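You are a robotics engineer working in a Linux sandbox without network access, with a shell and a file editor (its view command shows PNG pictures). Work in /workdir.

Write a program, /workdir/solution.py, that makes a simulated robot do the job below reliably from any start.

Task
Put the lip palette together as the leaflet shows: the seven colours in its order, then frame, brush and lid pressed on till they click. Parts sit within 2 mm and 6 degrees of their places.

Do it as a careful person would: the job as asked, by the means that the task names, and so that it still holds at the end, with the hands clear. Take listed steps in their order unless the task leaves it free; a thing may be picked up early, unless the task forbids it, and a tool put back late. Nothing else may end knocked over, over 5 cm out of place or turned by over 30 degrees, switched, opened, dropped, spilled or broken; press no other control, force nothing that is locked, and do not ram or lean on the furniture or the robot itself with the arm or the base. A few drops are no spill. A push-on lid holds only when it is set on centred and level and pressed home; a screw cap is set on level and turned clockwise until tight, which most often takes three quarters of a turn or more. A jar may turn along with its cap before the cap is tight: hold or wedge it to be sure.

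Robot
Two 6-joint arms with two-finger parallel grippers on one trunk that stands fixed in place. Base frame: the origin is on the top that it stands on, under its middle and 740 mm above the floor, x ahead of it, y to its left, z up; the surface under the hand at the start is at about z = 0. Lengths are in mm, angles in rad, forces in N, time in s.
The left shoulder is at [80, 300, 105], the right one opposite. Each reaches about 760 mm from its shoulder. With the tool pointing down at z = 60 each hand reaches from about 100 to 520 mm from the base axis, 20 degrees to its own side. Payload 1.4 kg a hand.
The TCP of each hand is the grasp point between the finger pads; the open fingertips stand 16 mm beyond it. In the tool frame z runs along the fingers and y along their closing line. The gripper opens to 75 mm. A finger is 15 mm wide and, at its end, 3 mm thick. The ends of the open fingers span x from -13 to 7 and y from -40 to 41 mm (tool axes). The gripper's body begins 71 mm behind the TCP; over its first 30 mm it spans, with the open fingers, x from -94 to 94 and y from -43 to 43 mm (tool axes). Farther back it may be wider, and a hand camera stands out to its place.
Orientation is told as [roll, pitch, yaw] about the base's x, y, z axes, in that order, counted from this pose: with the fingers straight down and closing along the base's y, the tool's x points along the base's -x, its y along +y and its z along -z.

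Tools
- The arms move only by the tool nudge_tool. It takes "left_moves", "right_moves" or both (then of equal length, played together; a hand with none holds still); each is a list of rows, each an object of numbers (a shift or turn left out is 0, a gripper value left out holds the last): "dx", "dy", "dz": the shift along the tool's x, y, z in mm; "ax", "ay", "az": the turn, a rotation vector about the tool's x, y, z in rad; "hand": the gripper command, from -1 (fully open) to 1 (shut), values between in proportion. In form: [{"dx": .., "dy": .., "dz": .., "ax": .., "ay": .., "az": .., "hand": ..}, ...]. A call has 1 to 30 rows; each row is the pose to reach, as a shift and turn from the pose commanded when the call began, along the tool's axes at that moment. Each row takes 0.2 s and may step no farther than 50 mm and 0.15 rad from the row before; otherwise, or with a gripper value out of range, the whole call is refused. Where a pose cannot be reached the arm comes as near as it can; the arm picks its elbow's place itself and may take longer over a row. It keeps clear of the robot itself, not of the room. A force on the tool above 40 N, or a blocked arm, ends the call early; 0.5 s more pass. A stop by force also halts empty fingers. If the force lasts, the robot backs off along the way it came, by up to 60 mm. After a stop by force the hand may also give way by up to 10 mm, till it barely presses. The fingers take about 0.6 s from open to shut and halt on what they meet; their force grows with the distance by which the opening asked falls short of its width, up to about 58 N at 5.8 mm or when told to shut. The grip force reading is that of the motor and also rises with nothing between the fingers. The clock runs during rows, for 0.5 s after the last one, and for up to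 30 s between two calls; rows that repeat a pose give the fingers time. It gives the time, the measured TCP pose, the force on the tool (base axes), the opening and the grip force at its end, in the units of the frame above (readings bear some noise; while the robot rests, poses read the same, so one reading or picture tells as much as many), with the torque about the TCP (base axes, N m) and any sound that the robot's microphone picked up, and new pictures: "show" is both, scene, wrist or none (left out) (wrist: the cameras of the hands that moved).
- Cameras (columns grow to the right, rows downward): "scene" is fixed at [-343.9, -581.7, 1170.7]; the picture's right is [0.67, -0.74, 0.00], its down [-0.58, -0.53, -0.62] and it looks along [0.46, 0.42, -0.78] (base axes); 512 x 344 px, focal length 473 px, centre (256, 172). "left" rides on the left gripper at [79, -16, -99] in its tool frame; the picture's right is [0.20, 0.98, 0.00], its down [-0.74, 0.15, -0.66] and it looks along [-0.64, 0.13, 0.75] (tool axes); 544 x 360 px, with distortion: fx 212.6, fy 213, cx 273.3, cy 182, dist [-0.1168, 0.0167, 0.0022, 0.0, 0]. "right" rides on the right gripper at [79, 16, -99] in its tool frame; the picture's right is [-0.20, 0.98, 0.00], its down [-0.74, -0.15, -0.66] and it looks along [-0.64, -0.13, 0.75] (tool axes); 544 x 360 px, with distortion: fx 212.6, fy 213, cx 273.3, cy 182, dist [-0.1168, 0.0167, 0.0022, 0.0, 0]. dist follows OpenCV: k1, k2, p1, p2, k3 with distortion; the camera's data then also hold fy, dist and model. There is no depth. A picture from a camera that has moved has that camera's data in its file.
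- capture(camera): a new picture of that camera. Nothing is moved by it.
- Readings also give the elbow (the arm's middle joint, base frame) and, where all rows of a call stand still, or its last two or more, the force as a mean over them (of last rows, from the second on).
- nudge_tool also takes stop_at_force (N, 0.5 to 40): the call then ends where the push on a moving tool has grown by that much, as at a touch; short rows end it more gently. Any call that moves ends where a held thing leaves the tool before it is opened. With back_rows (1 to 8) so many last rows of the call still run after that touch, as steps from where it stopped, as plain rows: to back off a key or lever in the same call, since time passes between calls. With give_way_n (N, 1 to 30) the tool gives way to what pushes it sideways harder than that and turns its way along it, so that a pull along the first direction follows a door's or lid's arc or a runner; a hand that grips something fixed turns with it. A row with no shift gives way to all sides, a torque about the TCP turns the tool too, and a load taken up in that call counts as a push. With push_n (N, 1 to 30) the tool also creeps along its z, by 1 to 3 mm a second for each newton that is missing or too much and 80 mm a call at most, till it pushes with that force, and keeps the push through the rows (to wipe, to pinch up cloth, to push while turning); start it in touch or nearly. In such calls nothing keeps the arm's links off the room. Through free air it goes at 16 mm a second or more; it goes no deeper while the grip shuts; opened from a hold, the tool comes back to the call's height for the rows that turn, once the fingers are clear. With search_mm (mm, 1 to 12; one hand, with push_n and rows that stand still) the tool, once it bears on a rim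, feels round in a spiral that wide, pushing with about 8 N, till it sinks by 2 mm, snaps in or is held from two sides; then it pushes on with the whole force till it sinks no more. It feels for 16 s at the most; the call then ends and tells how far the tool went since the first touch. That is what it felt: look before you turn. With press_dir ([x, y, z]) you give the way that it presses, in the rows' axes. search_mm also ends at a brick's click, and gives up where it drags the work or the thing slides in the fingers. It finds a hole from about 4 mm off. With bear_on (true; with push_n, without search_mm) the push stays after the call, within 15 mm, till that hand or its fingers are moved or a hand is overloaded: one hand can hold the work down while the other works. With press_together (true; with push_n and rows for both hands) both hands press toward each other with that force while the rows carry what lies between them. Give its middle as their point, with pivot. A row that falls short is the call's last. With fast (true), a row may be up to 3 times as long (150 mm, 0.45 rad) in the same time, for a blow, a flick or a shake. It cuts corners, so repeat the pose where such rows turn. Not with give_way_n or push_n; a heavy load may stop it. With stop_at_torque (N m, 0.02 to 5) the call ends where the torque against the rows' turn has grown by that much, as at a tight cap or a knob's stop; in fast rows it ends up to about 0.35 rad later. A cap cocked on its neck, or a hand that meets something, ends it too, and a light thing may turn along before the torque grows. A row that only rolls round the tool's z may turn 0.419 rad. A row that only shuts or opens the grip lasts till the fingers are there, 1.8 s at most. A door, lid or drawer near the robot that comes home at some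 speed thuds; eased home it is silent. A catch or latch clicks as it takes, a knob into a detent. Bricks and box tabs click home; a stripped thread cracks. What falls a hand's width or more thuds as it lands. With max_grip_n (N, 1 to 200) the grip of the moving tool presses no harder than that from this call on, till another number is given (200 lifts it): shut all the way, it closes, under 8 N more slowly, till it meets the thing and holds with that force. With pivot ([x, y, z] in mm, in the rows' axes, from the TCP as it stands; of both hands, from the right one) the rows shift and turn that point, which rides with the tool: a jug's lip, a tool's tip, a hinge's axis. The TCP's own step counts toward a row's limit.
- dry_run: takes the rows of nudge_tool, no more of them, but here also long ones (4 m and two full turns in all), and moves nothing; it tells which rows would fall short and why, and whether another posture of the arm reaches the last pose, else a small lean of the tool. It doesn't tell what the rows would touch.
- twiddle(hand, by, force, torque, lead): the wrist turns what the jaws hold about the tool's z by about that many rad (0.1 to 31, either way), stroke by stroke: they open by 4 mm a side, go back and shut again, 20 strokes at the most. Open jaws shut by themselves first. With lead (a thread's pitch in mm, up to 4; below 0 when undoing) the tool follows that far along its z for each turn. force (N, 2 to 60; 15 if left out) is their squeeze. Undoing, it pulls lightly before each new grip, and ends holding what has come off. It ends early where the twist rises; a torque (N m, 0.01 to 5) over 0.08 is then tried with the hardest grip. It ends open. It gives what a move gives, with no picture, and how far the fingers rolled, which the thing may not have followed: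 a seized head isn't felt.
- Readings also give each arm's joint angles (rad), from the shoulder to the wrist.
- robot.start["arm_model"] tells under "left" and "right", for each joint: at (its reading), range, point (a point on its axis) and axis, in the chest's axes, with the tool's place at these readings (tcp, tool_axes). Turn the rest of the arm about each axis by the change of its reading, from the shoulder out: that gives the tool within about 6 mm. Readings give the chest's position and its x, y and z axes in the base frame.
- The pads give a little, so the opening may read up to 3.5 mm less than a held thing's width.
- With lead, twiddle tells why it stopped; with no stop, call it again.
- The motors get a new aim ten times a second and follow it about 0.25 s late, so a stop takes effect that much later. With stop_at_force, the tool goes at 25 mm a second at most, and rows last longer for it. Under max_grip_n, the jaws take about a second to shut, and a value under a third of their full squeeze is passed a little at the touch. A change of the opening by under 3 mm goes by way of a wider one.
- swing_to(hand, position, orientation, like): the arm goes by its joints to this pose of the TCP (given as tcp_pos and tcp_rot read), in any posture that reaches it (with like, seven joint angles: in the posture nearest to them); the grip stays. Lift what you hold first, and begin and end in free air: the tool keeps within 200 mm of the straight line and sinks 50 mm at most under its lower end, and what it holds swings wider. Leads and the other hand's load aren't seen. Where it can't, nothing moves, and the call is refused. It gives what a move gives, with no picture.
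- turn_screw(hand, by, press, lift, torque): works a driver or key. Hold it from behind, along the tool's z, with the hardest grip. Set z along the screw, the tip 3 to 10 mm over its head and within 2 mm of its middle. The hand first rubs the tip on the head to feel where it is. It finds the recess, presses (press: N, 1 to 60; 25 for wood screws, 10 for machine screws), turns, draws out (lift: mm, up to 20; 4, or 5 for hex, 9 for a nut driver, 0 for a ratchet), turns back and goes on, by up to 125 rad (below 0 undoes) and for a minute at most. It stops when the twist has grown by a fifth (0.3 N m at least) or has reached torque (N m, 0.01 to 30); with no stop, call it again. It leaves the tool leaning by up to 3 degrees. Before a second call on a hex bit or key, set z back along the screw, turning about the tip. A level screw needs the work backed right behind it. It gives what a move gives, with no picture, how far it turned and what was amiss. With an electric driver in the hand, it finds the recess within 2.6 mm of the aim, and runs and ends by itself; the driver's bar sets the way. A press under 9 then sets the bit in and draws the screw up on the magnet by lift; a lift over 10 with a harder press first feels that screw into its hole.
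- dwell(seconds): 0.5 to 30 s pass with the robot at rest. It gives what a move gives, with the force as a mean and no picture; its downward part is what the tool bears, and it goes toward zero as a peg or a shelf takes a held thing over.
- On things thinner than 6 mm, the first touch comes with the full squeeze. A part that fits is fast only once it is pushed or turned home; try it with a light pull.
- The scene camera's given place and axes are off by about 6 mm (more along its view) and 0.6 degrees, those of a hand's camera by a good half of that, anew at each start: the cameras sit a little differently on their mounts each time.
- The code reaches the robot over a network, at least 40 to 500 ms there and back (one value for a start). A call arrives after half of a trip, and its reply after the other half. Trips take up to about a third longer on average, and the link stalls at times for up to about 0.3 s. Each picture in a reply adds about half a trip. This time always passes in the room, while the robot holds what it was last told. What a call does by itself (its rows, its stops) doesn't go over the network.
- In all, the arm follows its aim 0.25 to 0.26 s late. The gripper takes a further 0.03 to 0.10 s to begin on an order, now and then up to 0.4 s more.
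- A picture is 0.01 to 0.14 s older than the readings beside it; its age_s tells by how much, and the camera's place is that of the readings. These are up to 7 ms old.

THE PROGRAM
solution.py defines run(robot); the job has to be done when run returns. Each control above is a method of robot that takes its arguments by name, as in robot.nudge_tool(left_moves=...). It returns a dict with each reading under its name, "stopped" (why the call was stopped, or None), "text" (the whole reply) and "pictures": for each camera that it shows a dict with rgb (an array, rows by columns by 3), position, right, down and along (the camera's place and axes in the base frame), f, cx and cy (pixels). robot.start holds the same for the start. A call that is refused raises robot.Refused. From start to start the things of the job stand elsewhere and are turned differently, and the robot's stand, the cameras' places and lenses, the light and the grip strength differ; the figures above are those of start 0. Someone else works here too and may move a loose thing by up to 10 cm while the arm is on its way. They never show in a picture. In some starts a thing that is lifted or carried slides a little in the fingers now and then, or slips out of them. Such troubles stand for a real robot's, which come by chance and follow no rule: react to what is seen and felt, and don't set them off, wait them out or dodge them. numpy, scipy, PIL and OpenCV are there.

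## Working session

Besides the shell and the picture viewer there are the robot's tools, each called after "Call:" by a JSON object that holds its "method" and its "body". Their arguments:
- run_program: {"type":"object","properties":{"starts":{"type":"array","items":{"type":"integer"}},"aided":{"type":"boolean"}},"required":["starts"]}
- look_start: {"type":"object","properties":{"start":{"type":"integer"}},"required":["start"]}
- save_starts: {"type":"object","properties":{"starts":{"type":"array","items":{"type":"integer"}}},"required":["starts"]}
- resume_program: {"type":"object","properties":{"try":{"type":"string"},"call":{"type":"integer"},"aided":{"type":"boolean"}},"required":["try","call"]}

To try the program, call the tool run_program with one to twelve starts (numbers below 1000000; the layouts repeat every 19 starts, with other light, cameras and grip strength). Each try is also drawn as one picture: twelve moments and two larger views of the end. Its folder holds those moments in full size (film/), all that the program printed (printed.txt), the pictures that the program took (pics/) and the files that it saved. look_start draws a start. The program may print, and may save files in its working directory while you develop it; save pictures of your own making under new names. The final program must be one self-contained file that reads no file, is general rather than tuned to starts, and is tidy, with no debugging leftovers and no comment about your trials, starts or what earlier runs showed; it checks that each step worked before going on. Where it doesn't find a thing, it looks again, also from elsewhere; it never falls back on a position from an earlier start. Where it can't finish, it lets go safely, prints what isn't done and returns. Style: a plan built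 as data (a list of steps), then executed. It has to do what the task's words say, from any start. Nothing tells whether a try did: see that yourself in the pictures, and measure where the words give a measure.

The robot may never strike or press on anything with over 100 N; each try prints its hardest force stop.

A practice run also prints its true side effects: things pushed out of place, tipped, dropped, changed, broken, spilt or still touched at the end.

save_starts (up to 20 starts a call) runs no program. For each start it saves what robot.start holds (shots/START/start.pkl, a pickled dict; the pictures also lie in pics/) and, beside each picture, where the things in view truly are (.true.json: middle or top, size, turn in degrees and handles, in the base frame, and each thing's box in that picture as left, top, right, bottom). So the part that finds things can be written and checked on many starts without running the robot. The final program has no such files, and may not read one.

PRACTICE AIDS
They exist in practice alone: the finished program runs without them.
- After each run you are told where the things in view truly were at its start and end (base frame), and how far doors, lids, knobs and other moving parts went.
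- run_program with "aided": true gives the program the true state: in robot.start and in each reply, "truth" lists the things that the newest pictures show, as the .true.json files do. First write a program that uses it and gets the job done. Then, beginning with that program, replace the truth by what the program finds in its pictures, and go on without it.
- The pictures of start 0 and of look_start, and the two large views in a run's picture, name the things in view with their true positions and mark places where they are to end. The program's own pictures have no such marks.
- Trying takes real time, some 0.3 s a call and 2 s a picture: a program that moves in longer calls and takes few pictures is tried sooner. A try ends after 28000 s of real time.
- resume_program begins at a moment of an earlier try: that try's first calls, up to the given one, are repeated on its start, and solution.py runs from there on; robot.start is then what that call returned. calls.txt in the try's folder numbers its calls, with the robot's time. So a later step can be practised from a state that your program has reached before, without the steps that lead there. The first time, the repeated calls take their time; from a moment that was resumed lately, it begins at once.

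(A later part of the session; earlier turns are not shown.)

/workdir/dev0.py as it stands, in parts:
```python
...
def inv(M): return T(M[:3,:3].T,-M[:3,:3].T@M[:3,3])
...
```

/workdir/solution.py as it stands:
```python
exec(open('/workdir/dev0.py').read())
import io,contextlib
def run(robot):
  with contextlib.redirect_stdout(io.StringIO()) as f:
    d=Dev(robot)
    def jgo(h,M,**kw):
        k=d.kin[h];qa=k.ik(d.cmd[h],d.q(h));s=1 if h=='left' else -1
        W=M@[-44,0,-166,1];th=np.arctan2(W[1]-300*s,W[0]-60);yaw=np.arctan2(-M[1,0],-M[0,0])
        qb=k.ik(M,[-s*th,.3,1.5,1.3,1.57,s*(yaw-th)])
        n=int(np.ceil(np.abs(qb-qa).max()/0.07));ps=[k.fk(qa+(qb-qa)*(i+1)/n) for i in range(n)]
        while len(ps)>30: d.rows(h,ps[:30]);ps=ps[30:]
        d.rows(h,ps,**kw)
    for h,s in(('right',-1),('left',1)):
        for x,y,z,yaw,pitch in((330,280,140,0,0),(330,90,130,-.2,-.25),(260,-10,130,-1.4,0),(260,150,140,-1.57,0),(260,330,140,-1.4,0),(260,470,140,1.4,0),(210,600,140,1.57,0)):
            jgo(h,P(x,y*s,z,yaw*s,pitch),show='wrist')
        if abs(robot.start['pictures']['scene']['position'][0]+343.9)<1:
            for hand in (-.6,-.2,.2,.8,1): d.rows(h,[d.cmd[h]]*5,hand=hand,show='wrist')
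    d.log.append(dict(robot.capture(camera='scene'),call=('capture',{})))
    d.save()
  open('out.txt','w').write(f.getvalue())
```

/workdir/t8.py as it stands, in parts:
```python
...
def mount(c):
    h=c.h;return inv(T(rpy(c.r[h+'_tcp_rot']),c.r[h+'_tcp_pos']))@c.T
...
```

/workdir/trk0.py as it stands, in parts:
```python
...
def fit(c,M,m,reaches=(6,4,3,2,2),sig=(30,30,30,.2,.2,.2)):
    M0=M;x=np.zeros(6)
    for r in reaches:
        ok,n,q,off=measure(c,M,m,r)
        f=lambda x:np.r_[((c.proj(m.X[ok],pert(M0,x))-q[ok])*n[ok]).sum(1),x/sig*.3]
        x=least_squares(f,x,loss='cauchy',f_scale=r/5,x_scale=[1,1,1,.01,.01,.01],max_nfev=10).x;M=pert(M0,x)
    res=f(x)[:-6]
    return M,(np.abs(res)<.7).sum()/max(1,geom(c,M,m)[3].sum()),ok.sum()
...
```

View /workdir/tmp/a.png

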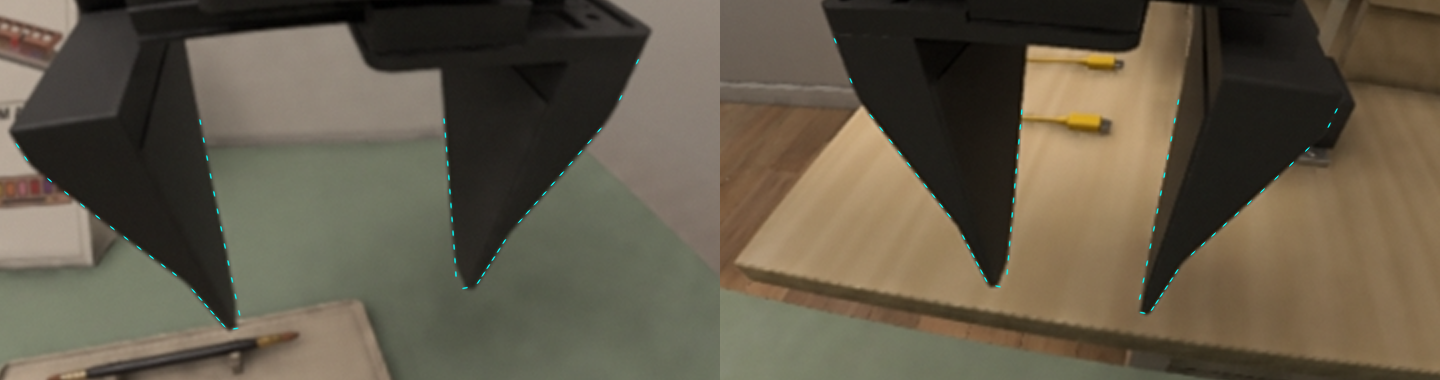

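```bash
cd /workdir
mkdir -p src; cat > src/00_head.py <<'E'
"""Puts the lip palette together: seven colour pans, then frame, brush and lid.

The arms' readings are off by millimetres and degrees, so everything is measured with the hand
cameras: edge models of the parts are fitted to the pictures, and one Kalman filter keeps the
parts' poses together with the errors of both arms. Lengths are in mm, angles in rad.
"""
from collections import namedtuple
from itertools import product

import cv2
import numpy as np
from scipy.optimize import linear_sum_assignment
from scipy.spatial.transform import Rotation


# ---------------------------------------------------------------- geometry

TOOL_DOWN = np.diag([-1.0, 1.0, -1.0])


def turn(vector):
    return cv2.Rodrigues(np.asarray(vector, float))[0]


def turn_vector(matrix):
    return Rotation.from_matrix(matrix).as_rotvec()


def pose(rotation=None, position=(0, 0, 0)):
    result = np.eye(4)
    if rotation is not None:
        result[:3, :3] = rotation
    result[:3, 3] = position
    return result


def flat(x=0.0, y=0.0, z=0.0, yaw=0.0):
    return pose(turn([0, 0, yaw]), (x, y, z))


def tool_pose(x, y, z, yaw=0.0, pitch=0.0):
    return flat(x, y, z, yaw) @ pose(turn([0, pitch, 0]) @ TOOL_DOWN)


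def inverse(frame):
    return pose(frame[:3, :3].T, -frame[:3, :3].T @ frame[:3, 3])


def apply(frame, points):
    return np.asarray(points, float) @ frame[:3, :3].T + frame[:3, 3]


def shifted(frame, step):
    """The frame after a small shift and turn (six numbers) along its own axes."""
    return frame @ pose(turn(step[3:]), step[:3])


def step_between(first, second):
    relative = inverse(first) @ second
    return np.r_[relative[:3, 3], turn_vector(relative[:3, :3])]


def adjoint(frame):
    """Carries small steps from the frame's own axes into those of its parent."""
    rotation, (x, y, z) = frame[:3, :3], frame[:3, 3]
    result = np.zeros((6, 6))
    result[:3, :3] = result[3:, 3:] = rotation
    result[:3, 3:] = np.array([[0, -z, y], [z, 0, -x], [-y, x, 0]]) @ rotation
    return result


def yaw_of(frame):
    return np.arctan2(frame[1, 0], frame[0, 0])


def tilt_of(frame):
    return np.arccos(np.clip(frame[2, 2], -1, 1))


def wrap(angle, period=2 * np.pi):
    return (angle + period / 2) % period - period / 2


def unit(vectors):
    return vectors / np.maximum(np.linalg.norm(vectors, axis=-1, keepdims=True), 1e-9)


def box_distance(points, low, high):
    """Distance of points from a box; below zero inside it."""
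    beyond = np.maximum(np.asarray(low) - points, points - np.asarray(high))
    return np.linalg.norm(np.maximum(beyond, 0), axis=-1) + np.minimum(beyond.max(-1), 0)
E
cat > src/10_shapes.py <<'E'
# ---------------------------------------------------------------- edge models

# What changes across an edge, going outward, in the channels (light, red, blue) of a View.
ANY, LIGHTER, DARKER, LESS_RED = (0, 0, 0), (1, 0, 0), (-1, 0, 0), (0, -1, 0)
ALWAYS = (0, 0, 0)
WELL_PITCH, WELL_Y = 27.0, 6.0
TRAY_FLOOR = 5.0


class Shape:
    """A thing as points on its edges, with boxes for its bulk. Its z is 0 at its foot."""

    def __init__(self, half, height, contrast=0.12, span=1.5, noise=(0.25, 0.004)):
        self.half, self.height = np.array(half, float), height
        self.contrast, self.span, self.noise = contrast, span, noise
        self.solids, self.opaque, self.rows = [], True, []

    def line(self, start, end, outward, count, change, facing=ALWAYS, also=ALWAYS, radius=0):
        """Adds an edge. It is seen where the eye is on the plus side of facing and of also."""
        start, end = np.array(start, float), np.array(end, float)
        for share in (np.arange(count) + 0.7) / (count + 0.4):
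            self.rows.append(np.r_[start + share * (end - start), unit(end - start), outward,
                                   change, facing, also, radius])

    def rectangle(self, xs, ys, z, counts, change, side=0):
        """Adds a level rectangle; side 1 keeps the sides toward the eye, -1 those away from it."""
        for sign, x, y in zip((-1, 1), xs, ys):
            along_x, along_y = np.array([0, sign, 0]), np.array([sign, 0, 0])
            self.line((xs[0], y, z), (xs[1], y, z), along_x, counts[0], change, side * along_x)
            self.line((x, ys[0], z), (x, ys[1], z), along_y, counts[1], change, side * along_y)

    def outline(self, half, low, high, counts, change, corners=0):
        """Adds the outline of an upright block."""
        xs, ys = (-half[0], half[0]), (-half[1], half[1])
        self.rectangle(xs, ys, low, counts, change, 1)
        self.rectangle(xs, ys, high, counts, change, -1)
        for x, y, side in product((-1, 1), (-1, 1), (-1, 1)) if corners else ():
            corner = (x * half[0], y * half[1])
            self.line((*corner, low), (*corner, high), (x, y, 0), corners, change,
                      (side * x, 0, 0), (0, -side * y, 0))

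    def block(self, half, low, high):
        self.solids.append((np.r_[-half[0], -half[1], low], np.r_[half[0], half[1], high]))

    def finish(self):
        rows = np.array(self.rows)
        self.points, self.along, self.outward, self.change, self.facing, self.also = (
            rows[:, i:i + 3] for i in range(0, 18, 3))
        self.radius = rows[:, 18]
        return self


def well_x(index):
    return (index - 3) * WELL_PITCH


def case_shape():
    shape = Shape((102, 29), 9)
    shape.outline((102, 29), 2, 4.1, (20, 6), LIGHTER)
    shape.rectangle((-97.8, 97.8), (-25, 25), 9, (20, 6), DARKER)
    shape.rectangle((-92, 92), (-22, -14), 9, (24, 3), LESS_RED)
    for x in map(well_x, range(7)):
        shape.rectangle((x - 12.7, x + 12.7), (-10.85, 22.35), 9.5, (3, 4), LIGHTER, 1)
        shape.rectangle((x - 12.7, x + 12.7), (-10.85, 22.35), 8.5, (3, 4), LIGHTER, -1)
    shape.block((97.5, 24.8), 0, 8)
    return shape.finish()


def pan_shape(g=None):
    g = g or dict(z0=0, z1=9, ux=9.5, uy=13.5, z2=14)
    shape = Shape((11, 15), 14, noise=(0.25, 0.02))
    shape.outline((11, 15), g['z0'], g['z1'], (5, 6), ANY, 2)
    shape.rectangle((-11, 11), (-15, 15), g['z1'], (3, 3), ANY, 1)
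    shape.rectangle((-g['ux'], g['ux']), (-g['uy'], g['uy']), g['z2'], (5, 6), ANY)
    shape.block((10.9, 14.9), 0.1, g['z1'] - 0.1)
    shape.block((g['ux'] - 0.1, g['uy'] - 0.1), g['z1'] - 0.1, g['z2'] - 0.1)
    return shape.finish()


def frame_shape():
    shape = Shape((102, 29), 20, noise=(0.3, 0.008))
    shape.outline((102, 29), 0, 9.2, (20, 6), ANY)
    shape.rectangle((-102, 102), (-29, 29), 9.2, (10, 3), ANY, 1)
    shape.rectangle((-98.7, 98.7), (-26.5, 26.5), 13.2, (12, 4), ANY)
    for x in map(well_x, range(7)):
        shape.rectangle((x - 10.3, x + 10.3), (-8.8, 20.9), 13.2, (3, 4), ANY, 1)
        shape.rectangle((x - 10.4, x + 10.4), (-8, 21.5), 9.2, (3, 4), ANY, -1)
    shape.block((98.6, 26.4), 0.1, 8.7)
    return shape.finish()


def lid_shape():
    shape = Shape((102, 29), 17, contrast=0.03, span=4, noise=(0.5, 0.01))
    shape.outline((102, 29), 0, 17, (24, 8), LESS_RED, 2)
    shape.block((101.5, 28.5), 0.1, 16.9)
    shape.opaque = False
    return shape.finish()


def brush_shape(g=None):
    g = g or dict(r=4, end=51, rf=2.7, ferrule=66, tip=75)
    shape = Shape((75, 4), 4, noise=(0.3, 0.004))
    for side in (-1, 1):
        shape.line((-42, 0, 0), (42, 0, 0), (0, side, 0), 14, LIGHTER, radius=side * g['r'])
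        for end in (-1, 1):
            shape.line((end * 52, 0, 0), (end * 72, 0, 0), (0, side, 0), 5, ANY, radius=side * g['rf'])
        for x, change in ((g['end'], LIGHTER), (g['tip'], ANY)):
            shape.line((side * x, -0.5, 0), (side * x, 0.5, 0), (side, 0, 0), 3, change)
    shape.block((75, 4), -4, 4)
    shape.opaque = False
    return shape.finish()


def tray_shape():
    shape = Shape((120, 120), 9, contrast=0.1, span=3, noise=(0.8, 0.004))
    shape.outline((120, 120), 1, 8.5, (16, 16), LESS_RED)
    return shape.finish()


# Corners of the finger on the camera's side and of the other: tool x, out from the pad, tool z.
FINGER_CORNERS = np.array([
    [[6.2, 2.8, 15.4], [6.2, 7.6, -12.1], [6.1, 25.3, -54.1], [6.1, 25.3, -60.0],
     [1.4, -0.4, 21.4], [-56.8, 2.4, -44.1]],
    [[6.8, 2.0, 14.9], [6.9, 6.7, -12.5], [6.5, 22.5, -49.2], [4.6, 24.5, -65.8],
     [1.8, -1.2, 19.8], [-50.6, 2.0, -35.0]]])


def finger_corners(camera_side, width):
    return [np.c_[corners[:, 0], side * (corners[:, 1] + width / 2), corners[:, 2]]
            for corners, side in zip(FINGER_CORNERS, (camera_side, -camera_side))]


def finger_shape(camera_side, width):
    shape = Shape((0, 0), 0, noise=(0.15, 0.002))
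    for corners, side in zip(finger_corners(camera_side, width), (camera_side, -camera_side)):
        tip, knee, shoulder, top, inner_tip, root = corners
        for start, end, count in ((tip, knee, 7), (knee, shoulder, 12), (shoulder, top, 2)):
            shape.line(start, end, (0, side, 0), count, LIGHTER)
        start, end = (inner_tip + share * (root - inner_tip) for share in (0.1, 0.8))
        shape.line(start, end, (0, -side, 0), 12, LIGHTER)
    return shape.finish()


COLOURS = ("beige", "gold", "orange", "pink", "red", "purple", "brown")
TRAYS = ("first tray", "second tray")
SHAPES = {"case": case_shape(), "frame": frame_shape(), "lid": lid_shape(), "brush": brush_shape(),
          **dict.fromkeys(TRAYS, tray_shape()), **dict.fromkeys(COLOURS, pan_shape())}
E
cat > src/20_view.py <<'E'
# ---------------------------------------------------------------- pictures

Edges = namedtuple("Edges", "slopes offsets strengths")
Fit = namedtuple("Fit", "pose step covariance quality count merit")


def sample(image, pixels):
    grid = pixels.reshape(-1, pixels.shape[-2], 2).astype(np.float32)
    values = cv2.remap(image, grid, None, cv2.INTER_LINEAR, borderMode=cv2.BORDER_REPLICATE)
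    return values.reshape(pixels.shape[:-1] + image.shape[2:])


def behind(points, eye, low, high):
    """Which points the box hides from the eye."""
    rays = eye - points + 1e-9
    first, second = (low - points) / rays, (high - points) / rays
    leaves = np.minimum(np.maximum(first, second).min(-1), 1)
    return leaves > np.maximum(np.minimum(first, second).max(-1), 0) + 1e-3


class View:
    """One picture of a hand camera, with the arm's readings at that moment."""

    def __init__(self, picture, arm, joints, width):
        self.arm, self.joints, self.width = arm, joints, width
        self.focal = np.array([picture["f"], picture.get("fy", picture["f"])])
        self.centre = np.array([picture["cx"], picture["cy"]])
        self.distortion = np.array(picture.get("dist", np.zeros(5)))
        rgb = np.asarray(picture["rgb"], np.float32)
        self.size = np.array(rgb.shape[1::-1])
        self.rgb = rgb
        rgb = rgb * (115 / max(np.percentile(rgb.mean(2), 65), 20))
        logs = np.log(cv2.GaussianBlur(rgb, (0, 0), 0.6) + 12)
        self.channels = np.dstack([np.sqrt(rgb.mean(2)) / 4, 3 * (logs[..., 0] - logs[..., 1]),
                                   1.5 * (logs[..., 2] - logs[..., 1])]).astype(np.float32)
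        self.hidden = np.zeros(rgb.shape[:2], np.float32)

    def project(self, points):
        depth = np.maximum(points[..., 2], 1e-3)
        x, y = np.clip(points[..., 0] / depth, -9, 9), np.clip(points[..., 1] / depth, -9, 9)
        k1, k2, p1, p2, k3 = self.distortion
        square = x * x + y * y
        gain = 1 + square * (k1 + square * (k2 + square * k3))
        return self.centre + self.focal * np.stack(
            [x * gain + 2 * p1 * x * y + p2 * (square + 2 * x * x),
             y * gain + p1 * (square + 2 * y * y) + 2 * p2 * x * y], -1)

    def shows(self, pixels):
        inside = ((pixels > 3) & (pixels < self.size - 4)).all(-1)
        return inside & (sample(self.hidden, np.clip(pixels, 0, 4000)) < 0.1)

    def hide_gripper(self, tool):
        """Masks fingers and body, given the tool's pose in the camera's axes."""
        self.hidden[:] = 0
        side, half = self.arm.camera_side, self.width / 2
        solids = [np.r_[corners[[0, 1, 2, 3, 5]], corners[[0]] - (7, np.sign(corners[0, 1]) * 2.5, -0.5)]
                  for corners in finger_corners(side, self.width)]
        solids = [np.r_[solid, solid[[3, 4]] - (0, 0, 25)] for solid in solids]
        solids.append(np.array(list(product((-60, 8), (-half - 26, half + 26), (-72, -95)))))
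        solids.append(np.array(list(product((-60, 8), (-side * (half + 24), side * (45 - half)),
                                            (-64, -95)))))
        for corners in solids:
            for part in (corners[[0, 1, 4, 5]], corners[[1, 2, 3, 4, 6, 7]]) if corners[0, 2] > 0 else (corners,):
                ends = apply(tool, part)
                outline = np.concatenate([np.linspace(a, b, 6) for a, b in product(ends, ends)])
                hull = cv2.convexHull(self.project(outline).round().astype(np.int32))
                cv2.fillConvexPoly(self.hidden, hull, 1.0)
        self.hidden[int(self.size[1] * 0.84):, 90:-90] = 1
        self.hidden = cv2.dilate(self.hidden, np.ones((5, 5)))

    def edge_points(self, shape, frame, blockers=()):
        """The shape's edge points in its own axes, their pixels, and which of them can be seen."""
        eye = inverse(frame)[:3, 3]
        rays = eye - shape.points
        points = shape.points + shape.radius[:, None] * unit(np.cross(rays, shape.along))
        pixels = self.project(apply(frame, points))
        seen = ((rays * shape.facing).sum(1) >= 0) & ((rays * shape.also).sum(1) >= 0)
        seen &= self.shows(pixels)
        for low, high in shape.solids if shape.opaque else ():
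            seen &= ~behind(points, eye, low, high)
        for place, low, high in blockers:
            back = inverse(place)
            seen &= ~behind(apply(back @ frame, points), back[:3, 3], low, high)
        return points, pixels, seen

    def edges(self, shape, frame, reach, blockers):
        """Seeks edges across each of the shape's edge points, up to reach pixels away."""
        points, pixels, seen = self.edge_points(shape, frame, blockers)
        if seen.sum() < 8:
            return None
        points, pixels, change = points[seen], pixels[seen], shape.change[seen]
        rates = np.stack([(self.project(apply(frame, points + 0.05 * axis)) - pixels) / 0.05
                          for axis in np.eye(3)], -1)
        along = unit(np.einsum("nij,nj->ni", rates, shape.along[seen]))
        across = along[:, ::-1] * (-1, 1)
        outward = np.where(shape.radius[seen, None] != 0, points - shape.points[seen], shape.outward[seen])
        across *= np.sign(np.einsum("ni,nij,nj->n", across, rates, outward))[:, None]
        slopes = np.einsum("ni,nij->nj", across, rates)
        steps = np.arange(-reach - 1, reach + 1.01, 0.5)
        line = pixels[:, None] + across[:, None] * steps[:, None]
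        spread = np.arange(-shape.span, shape.span + 0.1)
        profile = sum(sample(self.channels, line + along[:, None] * k) for k in spread) / len(spread)
        rise = profile[:, 2:] - profile[:, :-2]
        response = np.where(change.any(1)[:, None], (rise * change[:, None]).sum(2),
                            np.linalg.norm(rise, axis=2))
        before, here, after = response[:, :-2], response[:, 1:-1], response[:, 2:]
        offsets = steps[2:-2] + 0.25 * (before - after) / np.minimum(before + after - 2 * here, -1e-6)
        peaks = np.where((here >= before) & (here > after) & self.shows(line[:, 2:-2]), here, 0).clip(0)
        best = np.argsort(-peaks, 1)[:, :int(2 + reach / 3)]
        peaks, offsets = (np.take_along_axis(values, best, 1) for values in (peaks, offsets))
        strengths = peaks ** 2 / (peaks ** 2 + shape.contrast ** 2 + (0.25 * peaks[:, :1]) ** 2)
        return Edges(np.c_[slopes, np.cross(points, slopes)], np.where(peaks > 0, offsets, 0), strengths)

    def locate(self, shape, guess, covariance, blockers=(), starts=40):
        """Fits the shape near a guess of its pose in the camera's axes. Gives a Fit or None."""
        first = self.edges(shape, guess, 2, blockers)
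        if first is None:
            return None
        prior = np.linalg.inv(covariance)
        spread = np.sqrt(np.einsum("ni,ij,nj->n", first.slopes, covariance, first.slopes))
        spread = np.percentile(spread, 80)
        found = self.edges(shape, guess, int(np.clip(2.5 * spread + 2, 3, 26)), blockers)
        random = np.random.default_rng(0).standard_normal((starts * 12, 6))
        steps = np.r_[np.zeros((1, 6)), 1.2 * random @ np.linalg.cholesky(covariance).T]
        blur = np.clip(spread / 3, 1, 3)
        steps = steps[np.argsort(-settle(found, steps, prior, 0, blur)[1])[:starts]]
        for width in np.geomspace(blur, 0.7, 6):
            steps, merits = settle(found, steps, prior, 0, width, True)
        chosen = []
        for step in steps[np.argsort(-merits)]:
            if len(chosen) < 3 and all(np.std(found.slopes @ (step - other)) > 1 for other in chosen):
                chosen.append(step)
        fits = [self.polish(shape, guess, step, prior, blockers) for step in chosen]
        return max(filter(None, fits), key=lambda fit: fit.merit, default=None)

    def polish(self, shape, guess, step, prior, blockers):
        frame = shifted(guess, step)
        for reach, widths in ((5, (1.6, 1.2, 1.0)), (3, (0.9, 0.7, 0.6)), (2, (0.6, 0.5))):
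            found = self.edges(shape, frame, reach, blockers)
            if found is None:
                return None
            mean, steps = step_between(frame, guess), np.zeros((1, 6))
            for width in widths:
                steps, _ = settle(found, steps, prior, mean, width, True)
            frame = shifted(frame, steps[0])
        misses = found.offsets - (found.slopes @ steps[0])[:, None]
        likely = found.strengths * np.exp(-misses ** 2 / (2 * 0.7 ** 2))
        weights = likely / (likely.sum(1, keepdims=True) + 0.15)
        information = found.slopes.T @ (found.slopes * weights.sum(1)[:, None])
        covariance = np.linalg.inv(information + np.diag([1e-4] * 3 + [1.0] * 3))
        rest = covariance @ found.slopes.T @ (weights * misses).sum(1)
        covariance = covariance + np.diag(np.repeat(shape.noise, 3) ** 2)
        away = step_between(guess, frame)
        hits = likely.max(1)
        return Fit(frame, rest, covariance, hits.mean(), len(hits),
                   (hits - 0.3).sum() - 0.25 * min(away @ prior @ away, 40))


def settle(edges, steps, prior, mean, width, improve=False):
    """Rates pose steps by the edges near them; if asked, first draws each toward those edges."""
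    misses = edges.offsets - (steps @ edges.slopes.T)[..., None]
    likely = edges.strengths * np.exp(-misses ** 2 / (2 * width ** 2))
    away = steps - mean
    merits = likely.max(2).sum(1) - 0.25 * np.einsum("hi,ij,hj->h", away, prior, away)
    if improve:
        weights = likely / (likely.sum(2, keepdims=True) + 0.15) / max(width, 1) ** 2
        normal = (edges.slopes.T * weights.sum(2)[:, None]) @ edges.slopes + prior
        pull = (weights * misses).sum(2) @ edges.slopes - away @ prior
        steps = steps + np.linalg.solve(normal, pull[..., None])[..., 0]
    return steps, merits
E
cat > src/30_arm.py <<'E'
# ---------------------------------------------------------------- arms

JOINTS = [0, 1, 3, 4, 5, 6]


def read_pose(reading, name):
    rotation = Rotation.from_euler("xyz", reading[name + "_tcp_rot"]).as_matrix() @ TOOL_DOWN
    return pose(rotation, reading[name + "_tcp_pos"])


class Chain:
    """The kinematics of one arm as its motors tell them."""

    def __init__(self, start, name):
        model = start["arm_model"][name]
        chest = pose(np.array(start["chest axes"]).T, start["chest position"])
        self.name, self.side = name, 1 if name == "left" else -1
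        self.axes = unit(np.array(model["axis"])[JOINTS] @ chest[:3, :3].T)
        self.points = apply(chest, np.array(model["point"])[JOINTS])
        self.at, self.limits = np.array(model["at"])[JOINTS], np.array(model["range"])[JOINTS]
        axes = Rotation.from_matrix(np.array(model["tool_axes"]).T).as_matrix()
        self.tool = chest @ pose(axes, model["tcp"])
        picture = start["pictures"][name]
        axes = Rotation.from_matrix(np.array([picture[k] for k in ("right", "down", "along")]).T)
        self.mount = inverse(read_pose(start, name)) @ pose(axes.as_matrix(), picture["position"])
        self.camera_side = int(np.sign(self.mount[1, 3]))
        wrist = self.points[5] + self.axes[5] * (self.axes[5] @ (self.points[4] - self.points[5]))
        self.wrist = apply(inverse(self.tool), wrist)
        links = np.diff(np.r_[self.points[1:4], [wrist]], axis=0)
        radial = np.cross(self.axes[1], (0, 0, 1))
        self.links = links[:, 2] + 1j * (links @ radial)
        self.links *= np.exp(-1j * np.cumsum(self.at[1:4]))
        self.shoulder = self.points[1, 2] + 1j * ((self.points[1] - self.points[0]) @ radial)
        self.zero = np.zeros(6)
        self.zero = self.at - self.solve(self.tool)

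    def forward(self, joints):
        """The tool's pose, and the base-frame step that a turn of each joint gives it."""
        frame, twists = np.eye(4), []
        for axis, point, angle in zip(self.axes, self.points, joints - self.at):
            now = frame[:3, :3] @ axis
            twists.append(np.r_[np.cross(apply(frame, point), now), now])
            rotation = turn(axis * angle)
            frame = frame @ pose(rotation, point - rotation @ point)
        return frame @ self.tool, np.array(twists).T

    def solve(self, frames):
        """Joint angles (elbow up) for one tool pose or many; NaN where the arm is too short."""
        x_axis, z_axis = frames[..., :3, 0], frames[..., :3, 2]
        wrist = frames[..., :3, :3] @ self.wrist + frames[..., :3, 3]
        away = wrist[..., :2] - self.points[0, :2]
        bearing = np.arctan2(away[..., 1], away[..., 0])
        normal = np.stack([-np.sin(bearing), np.cos(bearing), 0 * bearing], -1)
        swivel = unit(np.cross(z_axis, normal))
        pitch = np.pi + np.arctan2(-swivel[..., 2], (swivel[..., :2] * unit(away)).sum(-1))
        span = (wrist[..., 2] + 1j * np.linalg.norm(away, axis=-1) - self.shoulder
                - self.links[2] * np.exp(1j * pitch))
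        upper, fore = np.abs(self.links[:2])
        cosine = (np.abs(span) ** 2 - upper ** 2 - fore ** 2) / (2 * upper * fore)
        bend = np.arccos(np.where(np.abs(cosine) < 1, cosine, np.nan))
        shoulder = np.angle(span) - np.angle(upper + fore * np.exp(1j * bend)) - np.angle(self.links[0])
        elbow = bend - np.angle(self.links[1] / self.links[0])
        roll = np.arctan2((np.cross(swivel, -x_axis) * z_axis).sum(-1), -(swivel * x_axis).sum(-1))
        tilt = np.arccos(np.clip(-self.side * (z_axis * normal).sum(-1), -1, 1))
        return self.zero + np.stack([-self.side * bearing, shoulder, elbow, pitch - shoulder - elbow,
                                     tilt, -self.side * roll], -1)

    def slack(self, joints):
        """How far the joints are from the nearest end of their ranges; -1 where out of reach."""
        room = np.minimum(joints - self.limits[:, 0], self.limits[:, 1] - joints)
        return np.nan_to_num(room.min(-1), nan=-1.0)

    def read(self, reading):
        told = np.array(reading[self.name + "_joint angles"])[JOINTS]
        solved = self.solve(read_pose(reading, self.name))
        return (told + solved) / 2 if np.abs(told - solved).max() < 0.01 else told
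E
cat > build.sh <<'E'
#!/bin/bash
cd /workdir; python3 - "$@" <<'P'
import glob,sys
s='\n\n'.join(open(f).read() for f in sorted(glob.glob('src/*.py')))
open('core.py','w').write(s)
if len(sys.argv)>1: s+='\n\n'+open(sys.argv[1]).read()
open('solution.py','w').write(s)
P
E
chmod +x build.sh; ./build.sh; python3 - <<'E'
from core import *
import pickle
np.set_printoptions(precision=4,suppress=True)
for run in('runs/005_start0','runs/007_start17'):
  L=pickle.load(open(run+'/log.pkl','rb'))
  for h in('left','right'):
    c=Chain(L[0],h);e=np.array([c.solve(read_pose(r,h))-np.array(r[h+'_joint angles'])[JOINTS] for r in L if h+'_tcp_pos' in r])
    f=np.array([step_between(read_pose(r,h),c.forward(c.solve(read_pose(r,h)))[0]) for r in L if h+'_tcp_pos' in r])
    print(h,c.zero,np.abs(e).max(0),np.abs(f).max(0),c.wrist)
E
```

```text
left [ 0.0001 -0.      0.0001 -0.0002  0.      0.0001] [0.0014 0.0026 0.003  0.0022 0.0011 0.0015] [0.0044 0.003  0.0136 0.     0.     0.    ] [ -44.039     0.0064 -166.2393]
right [-0.     -0.0001  0.0001 -0.0002  0.      0.    ] [0.0017 0.0024 0.0038 0.0024 0.0025 0.0025] [0.0076 0.0076 0.0103 0.     0.     0.    ] [ -44.004    -0.0031 -166.2697]
left [ 0.0001 -0.      0.     -0.0001  0.0001  0.0002] [0.0016 0.0019 0.0024 0.0031 0.0017 0.0016] [0.0129 0.0075 0.0037 0.     0.     0.    ] [ -43.9377   -0.0005 -166.2804]
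right [-0.0002 -0.      0.     -0.0001  0.0001 -0.0001] [0.0009 0.0016 0.0038 0.0024 0.0017 0.0018] [0.0231 0.0102 0.0041 0.     0.     0.    ] [ -43.934    -0.0047 -166.2606]
```

```bash
cd /workdir && ls -la . src tmp runs && cat build.sh
```

```text
.:
total 148
drwxr-xr-x  8 agent agent  4096 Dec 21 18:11 .
drwxr-xr-x 22 root  root   4096 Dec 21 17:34 ..
-rw-r--r--  1 agent agent  1485 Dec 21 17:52 ba.py
-rwxr-xr-x  1 agent agent   250 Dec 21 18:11 build.sh
-rw-r--r--  1 agent agent 23396 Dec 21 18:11 core.py
-rw-r--r--  1 agent agent  3610 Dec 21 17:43 dev0.py
-rw-r--r--  1 agent agent   718 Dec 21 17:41 mont.py
drwxr-xr-x  2 agent agent  4096 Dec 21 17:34 pics
drwxr-xr-x 17 agent agent  4096 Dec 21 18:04 runs
drwxr-xr-x 21 agent agent  4096 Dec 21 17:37 shots
-rw-r--r--  1 agent agent 23396 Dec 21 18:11 solution.py
drwxr-xr-x  2 agent agent  4096 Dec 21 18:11 src
drwxr-xr-x  3 agent agent  4096 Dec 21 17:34 start0
-rw-r--r--  1 agent agent  1129 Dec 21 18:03 survey_prog.py
-rw-r--r--  1 agent agent  1120 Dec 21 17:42 t1.py
-rw-r--r--  1 agent agent  1697 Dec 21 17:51 t2.py
-rw-r--r--  1 agent agent   619 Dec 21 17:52 t3.py
-rw-r--r--  1 agent agent  1249 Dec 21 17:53 t4.py
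-rw-r--r--  1 agent agent  1476 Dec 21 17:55 t5.py
-rw-r--r--  1 agent agent  1622 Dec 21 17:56 t6.py
-rw-r--r--  1 agent agent  2193 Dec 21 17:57 t7.py
-rw-r--r--  1 agent agent   819 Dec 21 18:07 t8.py
-rw-r--r--  1 agent agent  3027 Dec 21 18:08 t9.py
drwxr-xr-x  3 agent agent  4096 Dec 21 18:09 tmp
-rw-r--r--  1 agent agent  3630 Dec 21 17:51 trk0.py
-rw-r--r--  1 agent agent  1261 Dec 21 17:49 vis0.py

runs:
total 68
drwxr-xr-x 17 agent agent 4096 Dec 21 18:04 .
drwxr-xr-x  8 agent agent 4096 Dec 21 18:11 ..
drwxr-xr-x  3 agent agent 4096 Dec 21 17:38 002_start1
drwxr-xr-x  4 agent agent 4096 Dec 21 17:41 003_start0
drwxr-xr-x  4 agent agent 4096 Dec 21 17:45 004_start0
drwxr-xr-x  4 agent agent 4096 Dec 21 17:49 005_start0
drwxr-xr-x  4 agent agent 4096 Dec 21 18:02 006_start4
drwxr-xr-x  4 agent agent 4096 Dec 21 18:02 006_start9
drwxr-xr-x  4 agent agent 4096 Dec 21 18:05 007_start0
drwxr-xr-x  4 agent agent 4096 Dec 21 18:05 007_start1
drwxr-xr-x  4 agent agent 4096 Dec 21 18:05 007_start12
drwxr-xr-x  4 agent agent 4096 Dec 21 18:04 007_start13
drwxr-xr-x  4 agent agent 4096 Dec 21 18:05 007_start16
drwxr-xr-x  4 agent agent 4096 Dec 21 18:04 007_start17
drwxr-xr-x  4 agent agent 4096 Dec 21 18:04 007_start3
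drwxr-xr-x  4 agent agent 4096 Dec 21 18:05 007_start6
drwxr-xr-x  4 agent agent 4096 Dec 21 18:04 007_start7

src:
total 40
drwxr-xr-x 2 agent agent 4096 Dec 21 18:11 .
drwxr-xr-x 8 agent agent 4096 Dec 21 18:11 ..
-rw-r--r-- 1 agent agent 2633 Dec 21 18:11 00_head.py
-rw-r--r-- 1 agent agent 6710 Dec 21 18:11 10_shapes.py
-rw-r--r-- 1 agent agent 9765 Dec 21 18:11 20_view.py
-rw-r--r-- 1 agent agent 4282 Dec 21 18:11 30_arm.py

tmp:
total 16100
drwxr-xr-x 3 agent agent    4096 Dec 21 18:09 .
drwxr-xr-x 8 agent agent    4096 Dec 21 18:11 ..
-rw-r--r-- 1 agent agent    2374 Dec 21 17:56 Fs.pkl
-rw-r--r-- 1 agent agent    4820 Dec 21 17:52 Ms.pkl
-rw-r--r-- 1 agent agent    5258 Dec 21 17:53 Ms2.pkl
-rw-r--r-- 1 agent agent  494868 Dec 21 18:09 a.png
-rw-r--r-- 1 agent agent 2892021 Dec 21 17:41 b.png
-rw-r--r-- 1 agent agent    3773 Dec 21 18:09 fing.pkl
drwxr-xr-x 2 agent agent    4096 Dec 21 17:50 r5
-rw-r--r-- 1 agent agent 3860889 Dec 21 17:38 scenes.png
-rw-r--r-- 1 agent agent 1806295 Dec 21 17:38 scenes0.png
-rw-r--r-- 1 agent agent 1898447 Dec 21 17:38 scenes1.png
-rw-r--r-- 1 agent agent 1951218 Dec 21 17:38 scenes2.png
-rw-r--r-- 1 agent agent 1987638 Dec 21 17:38 scenes3.png
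-rw-r--r-- 1 agent agent 1524612 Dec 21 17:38 scenes4.png
-rw-r--r-- 1 agent agent   12747 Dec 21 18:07 truth.pkl
#!/bin/bash
cd /workdir; python3 - "$@" <<'P'
import glob,sys
s='\n\n'.join(open(f).read() for f in sorted(glob.glob('src/*.py')))
open('core.py','w').write(s)
if len(sys.argv)>1: s+='\n\n'+open(sys.argv[1]).read()
open('solution.py','w').write(s)
P
```

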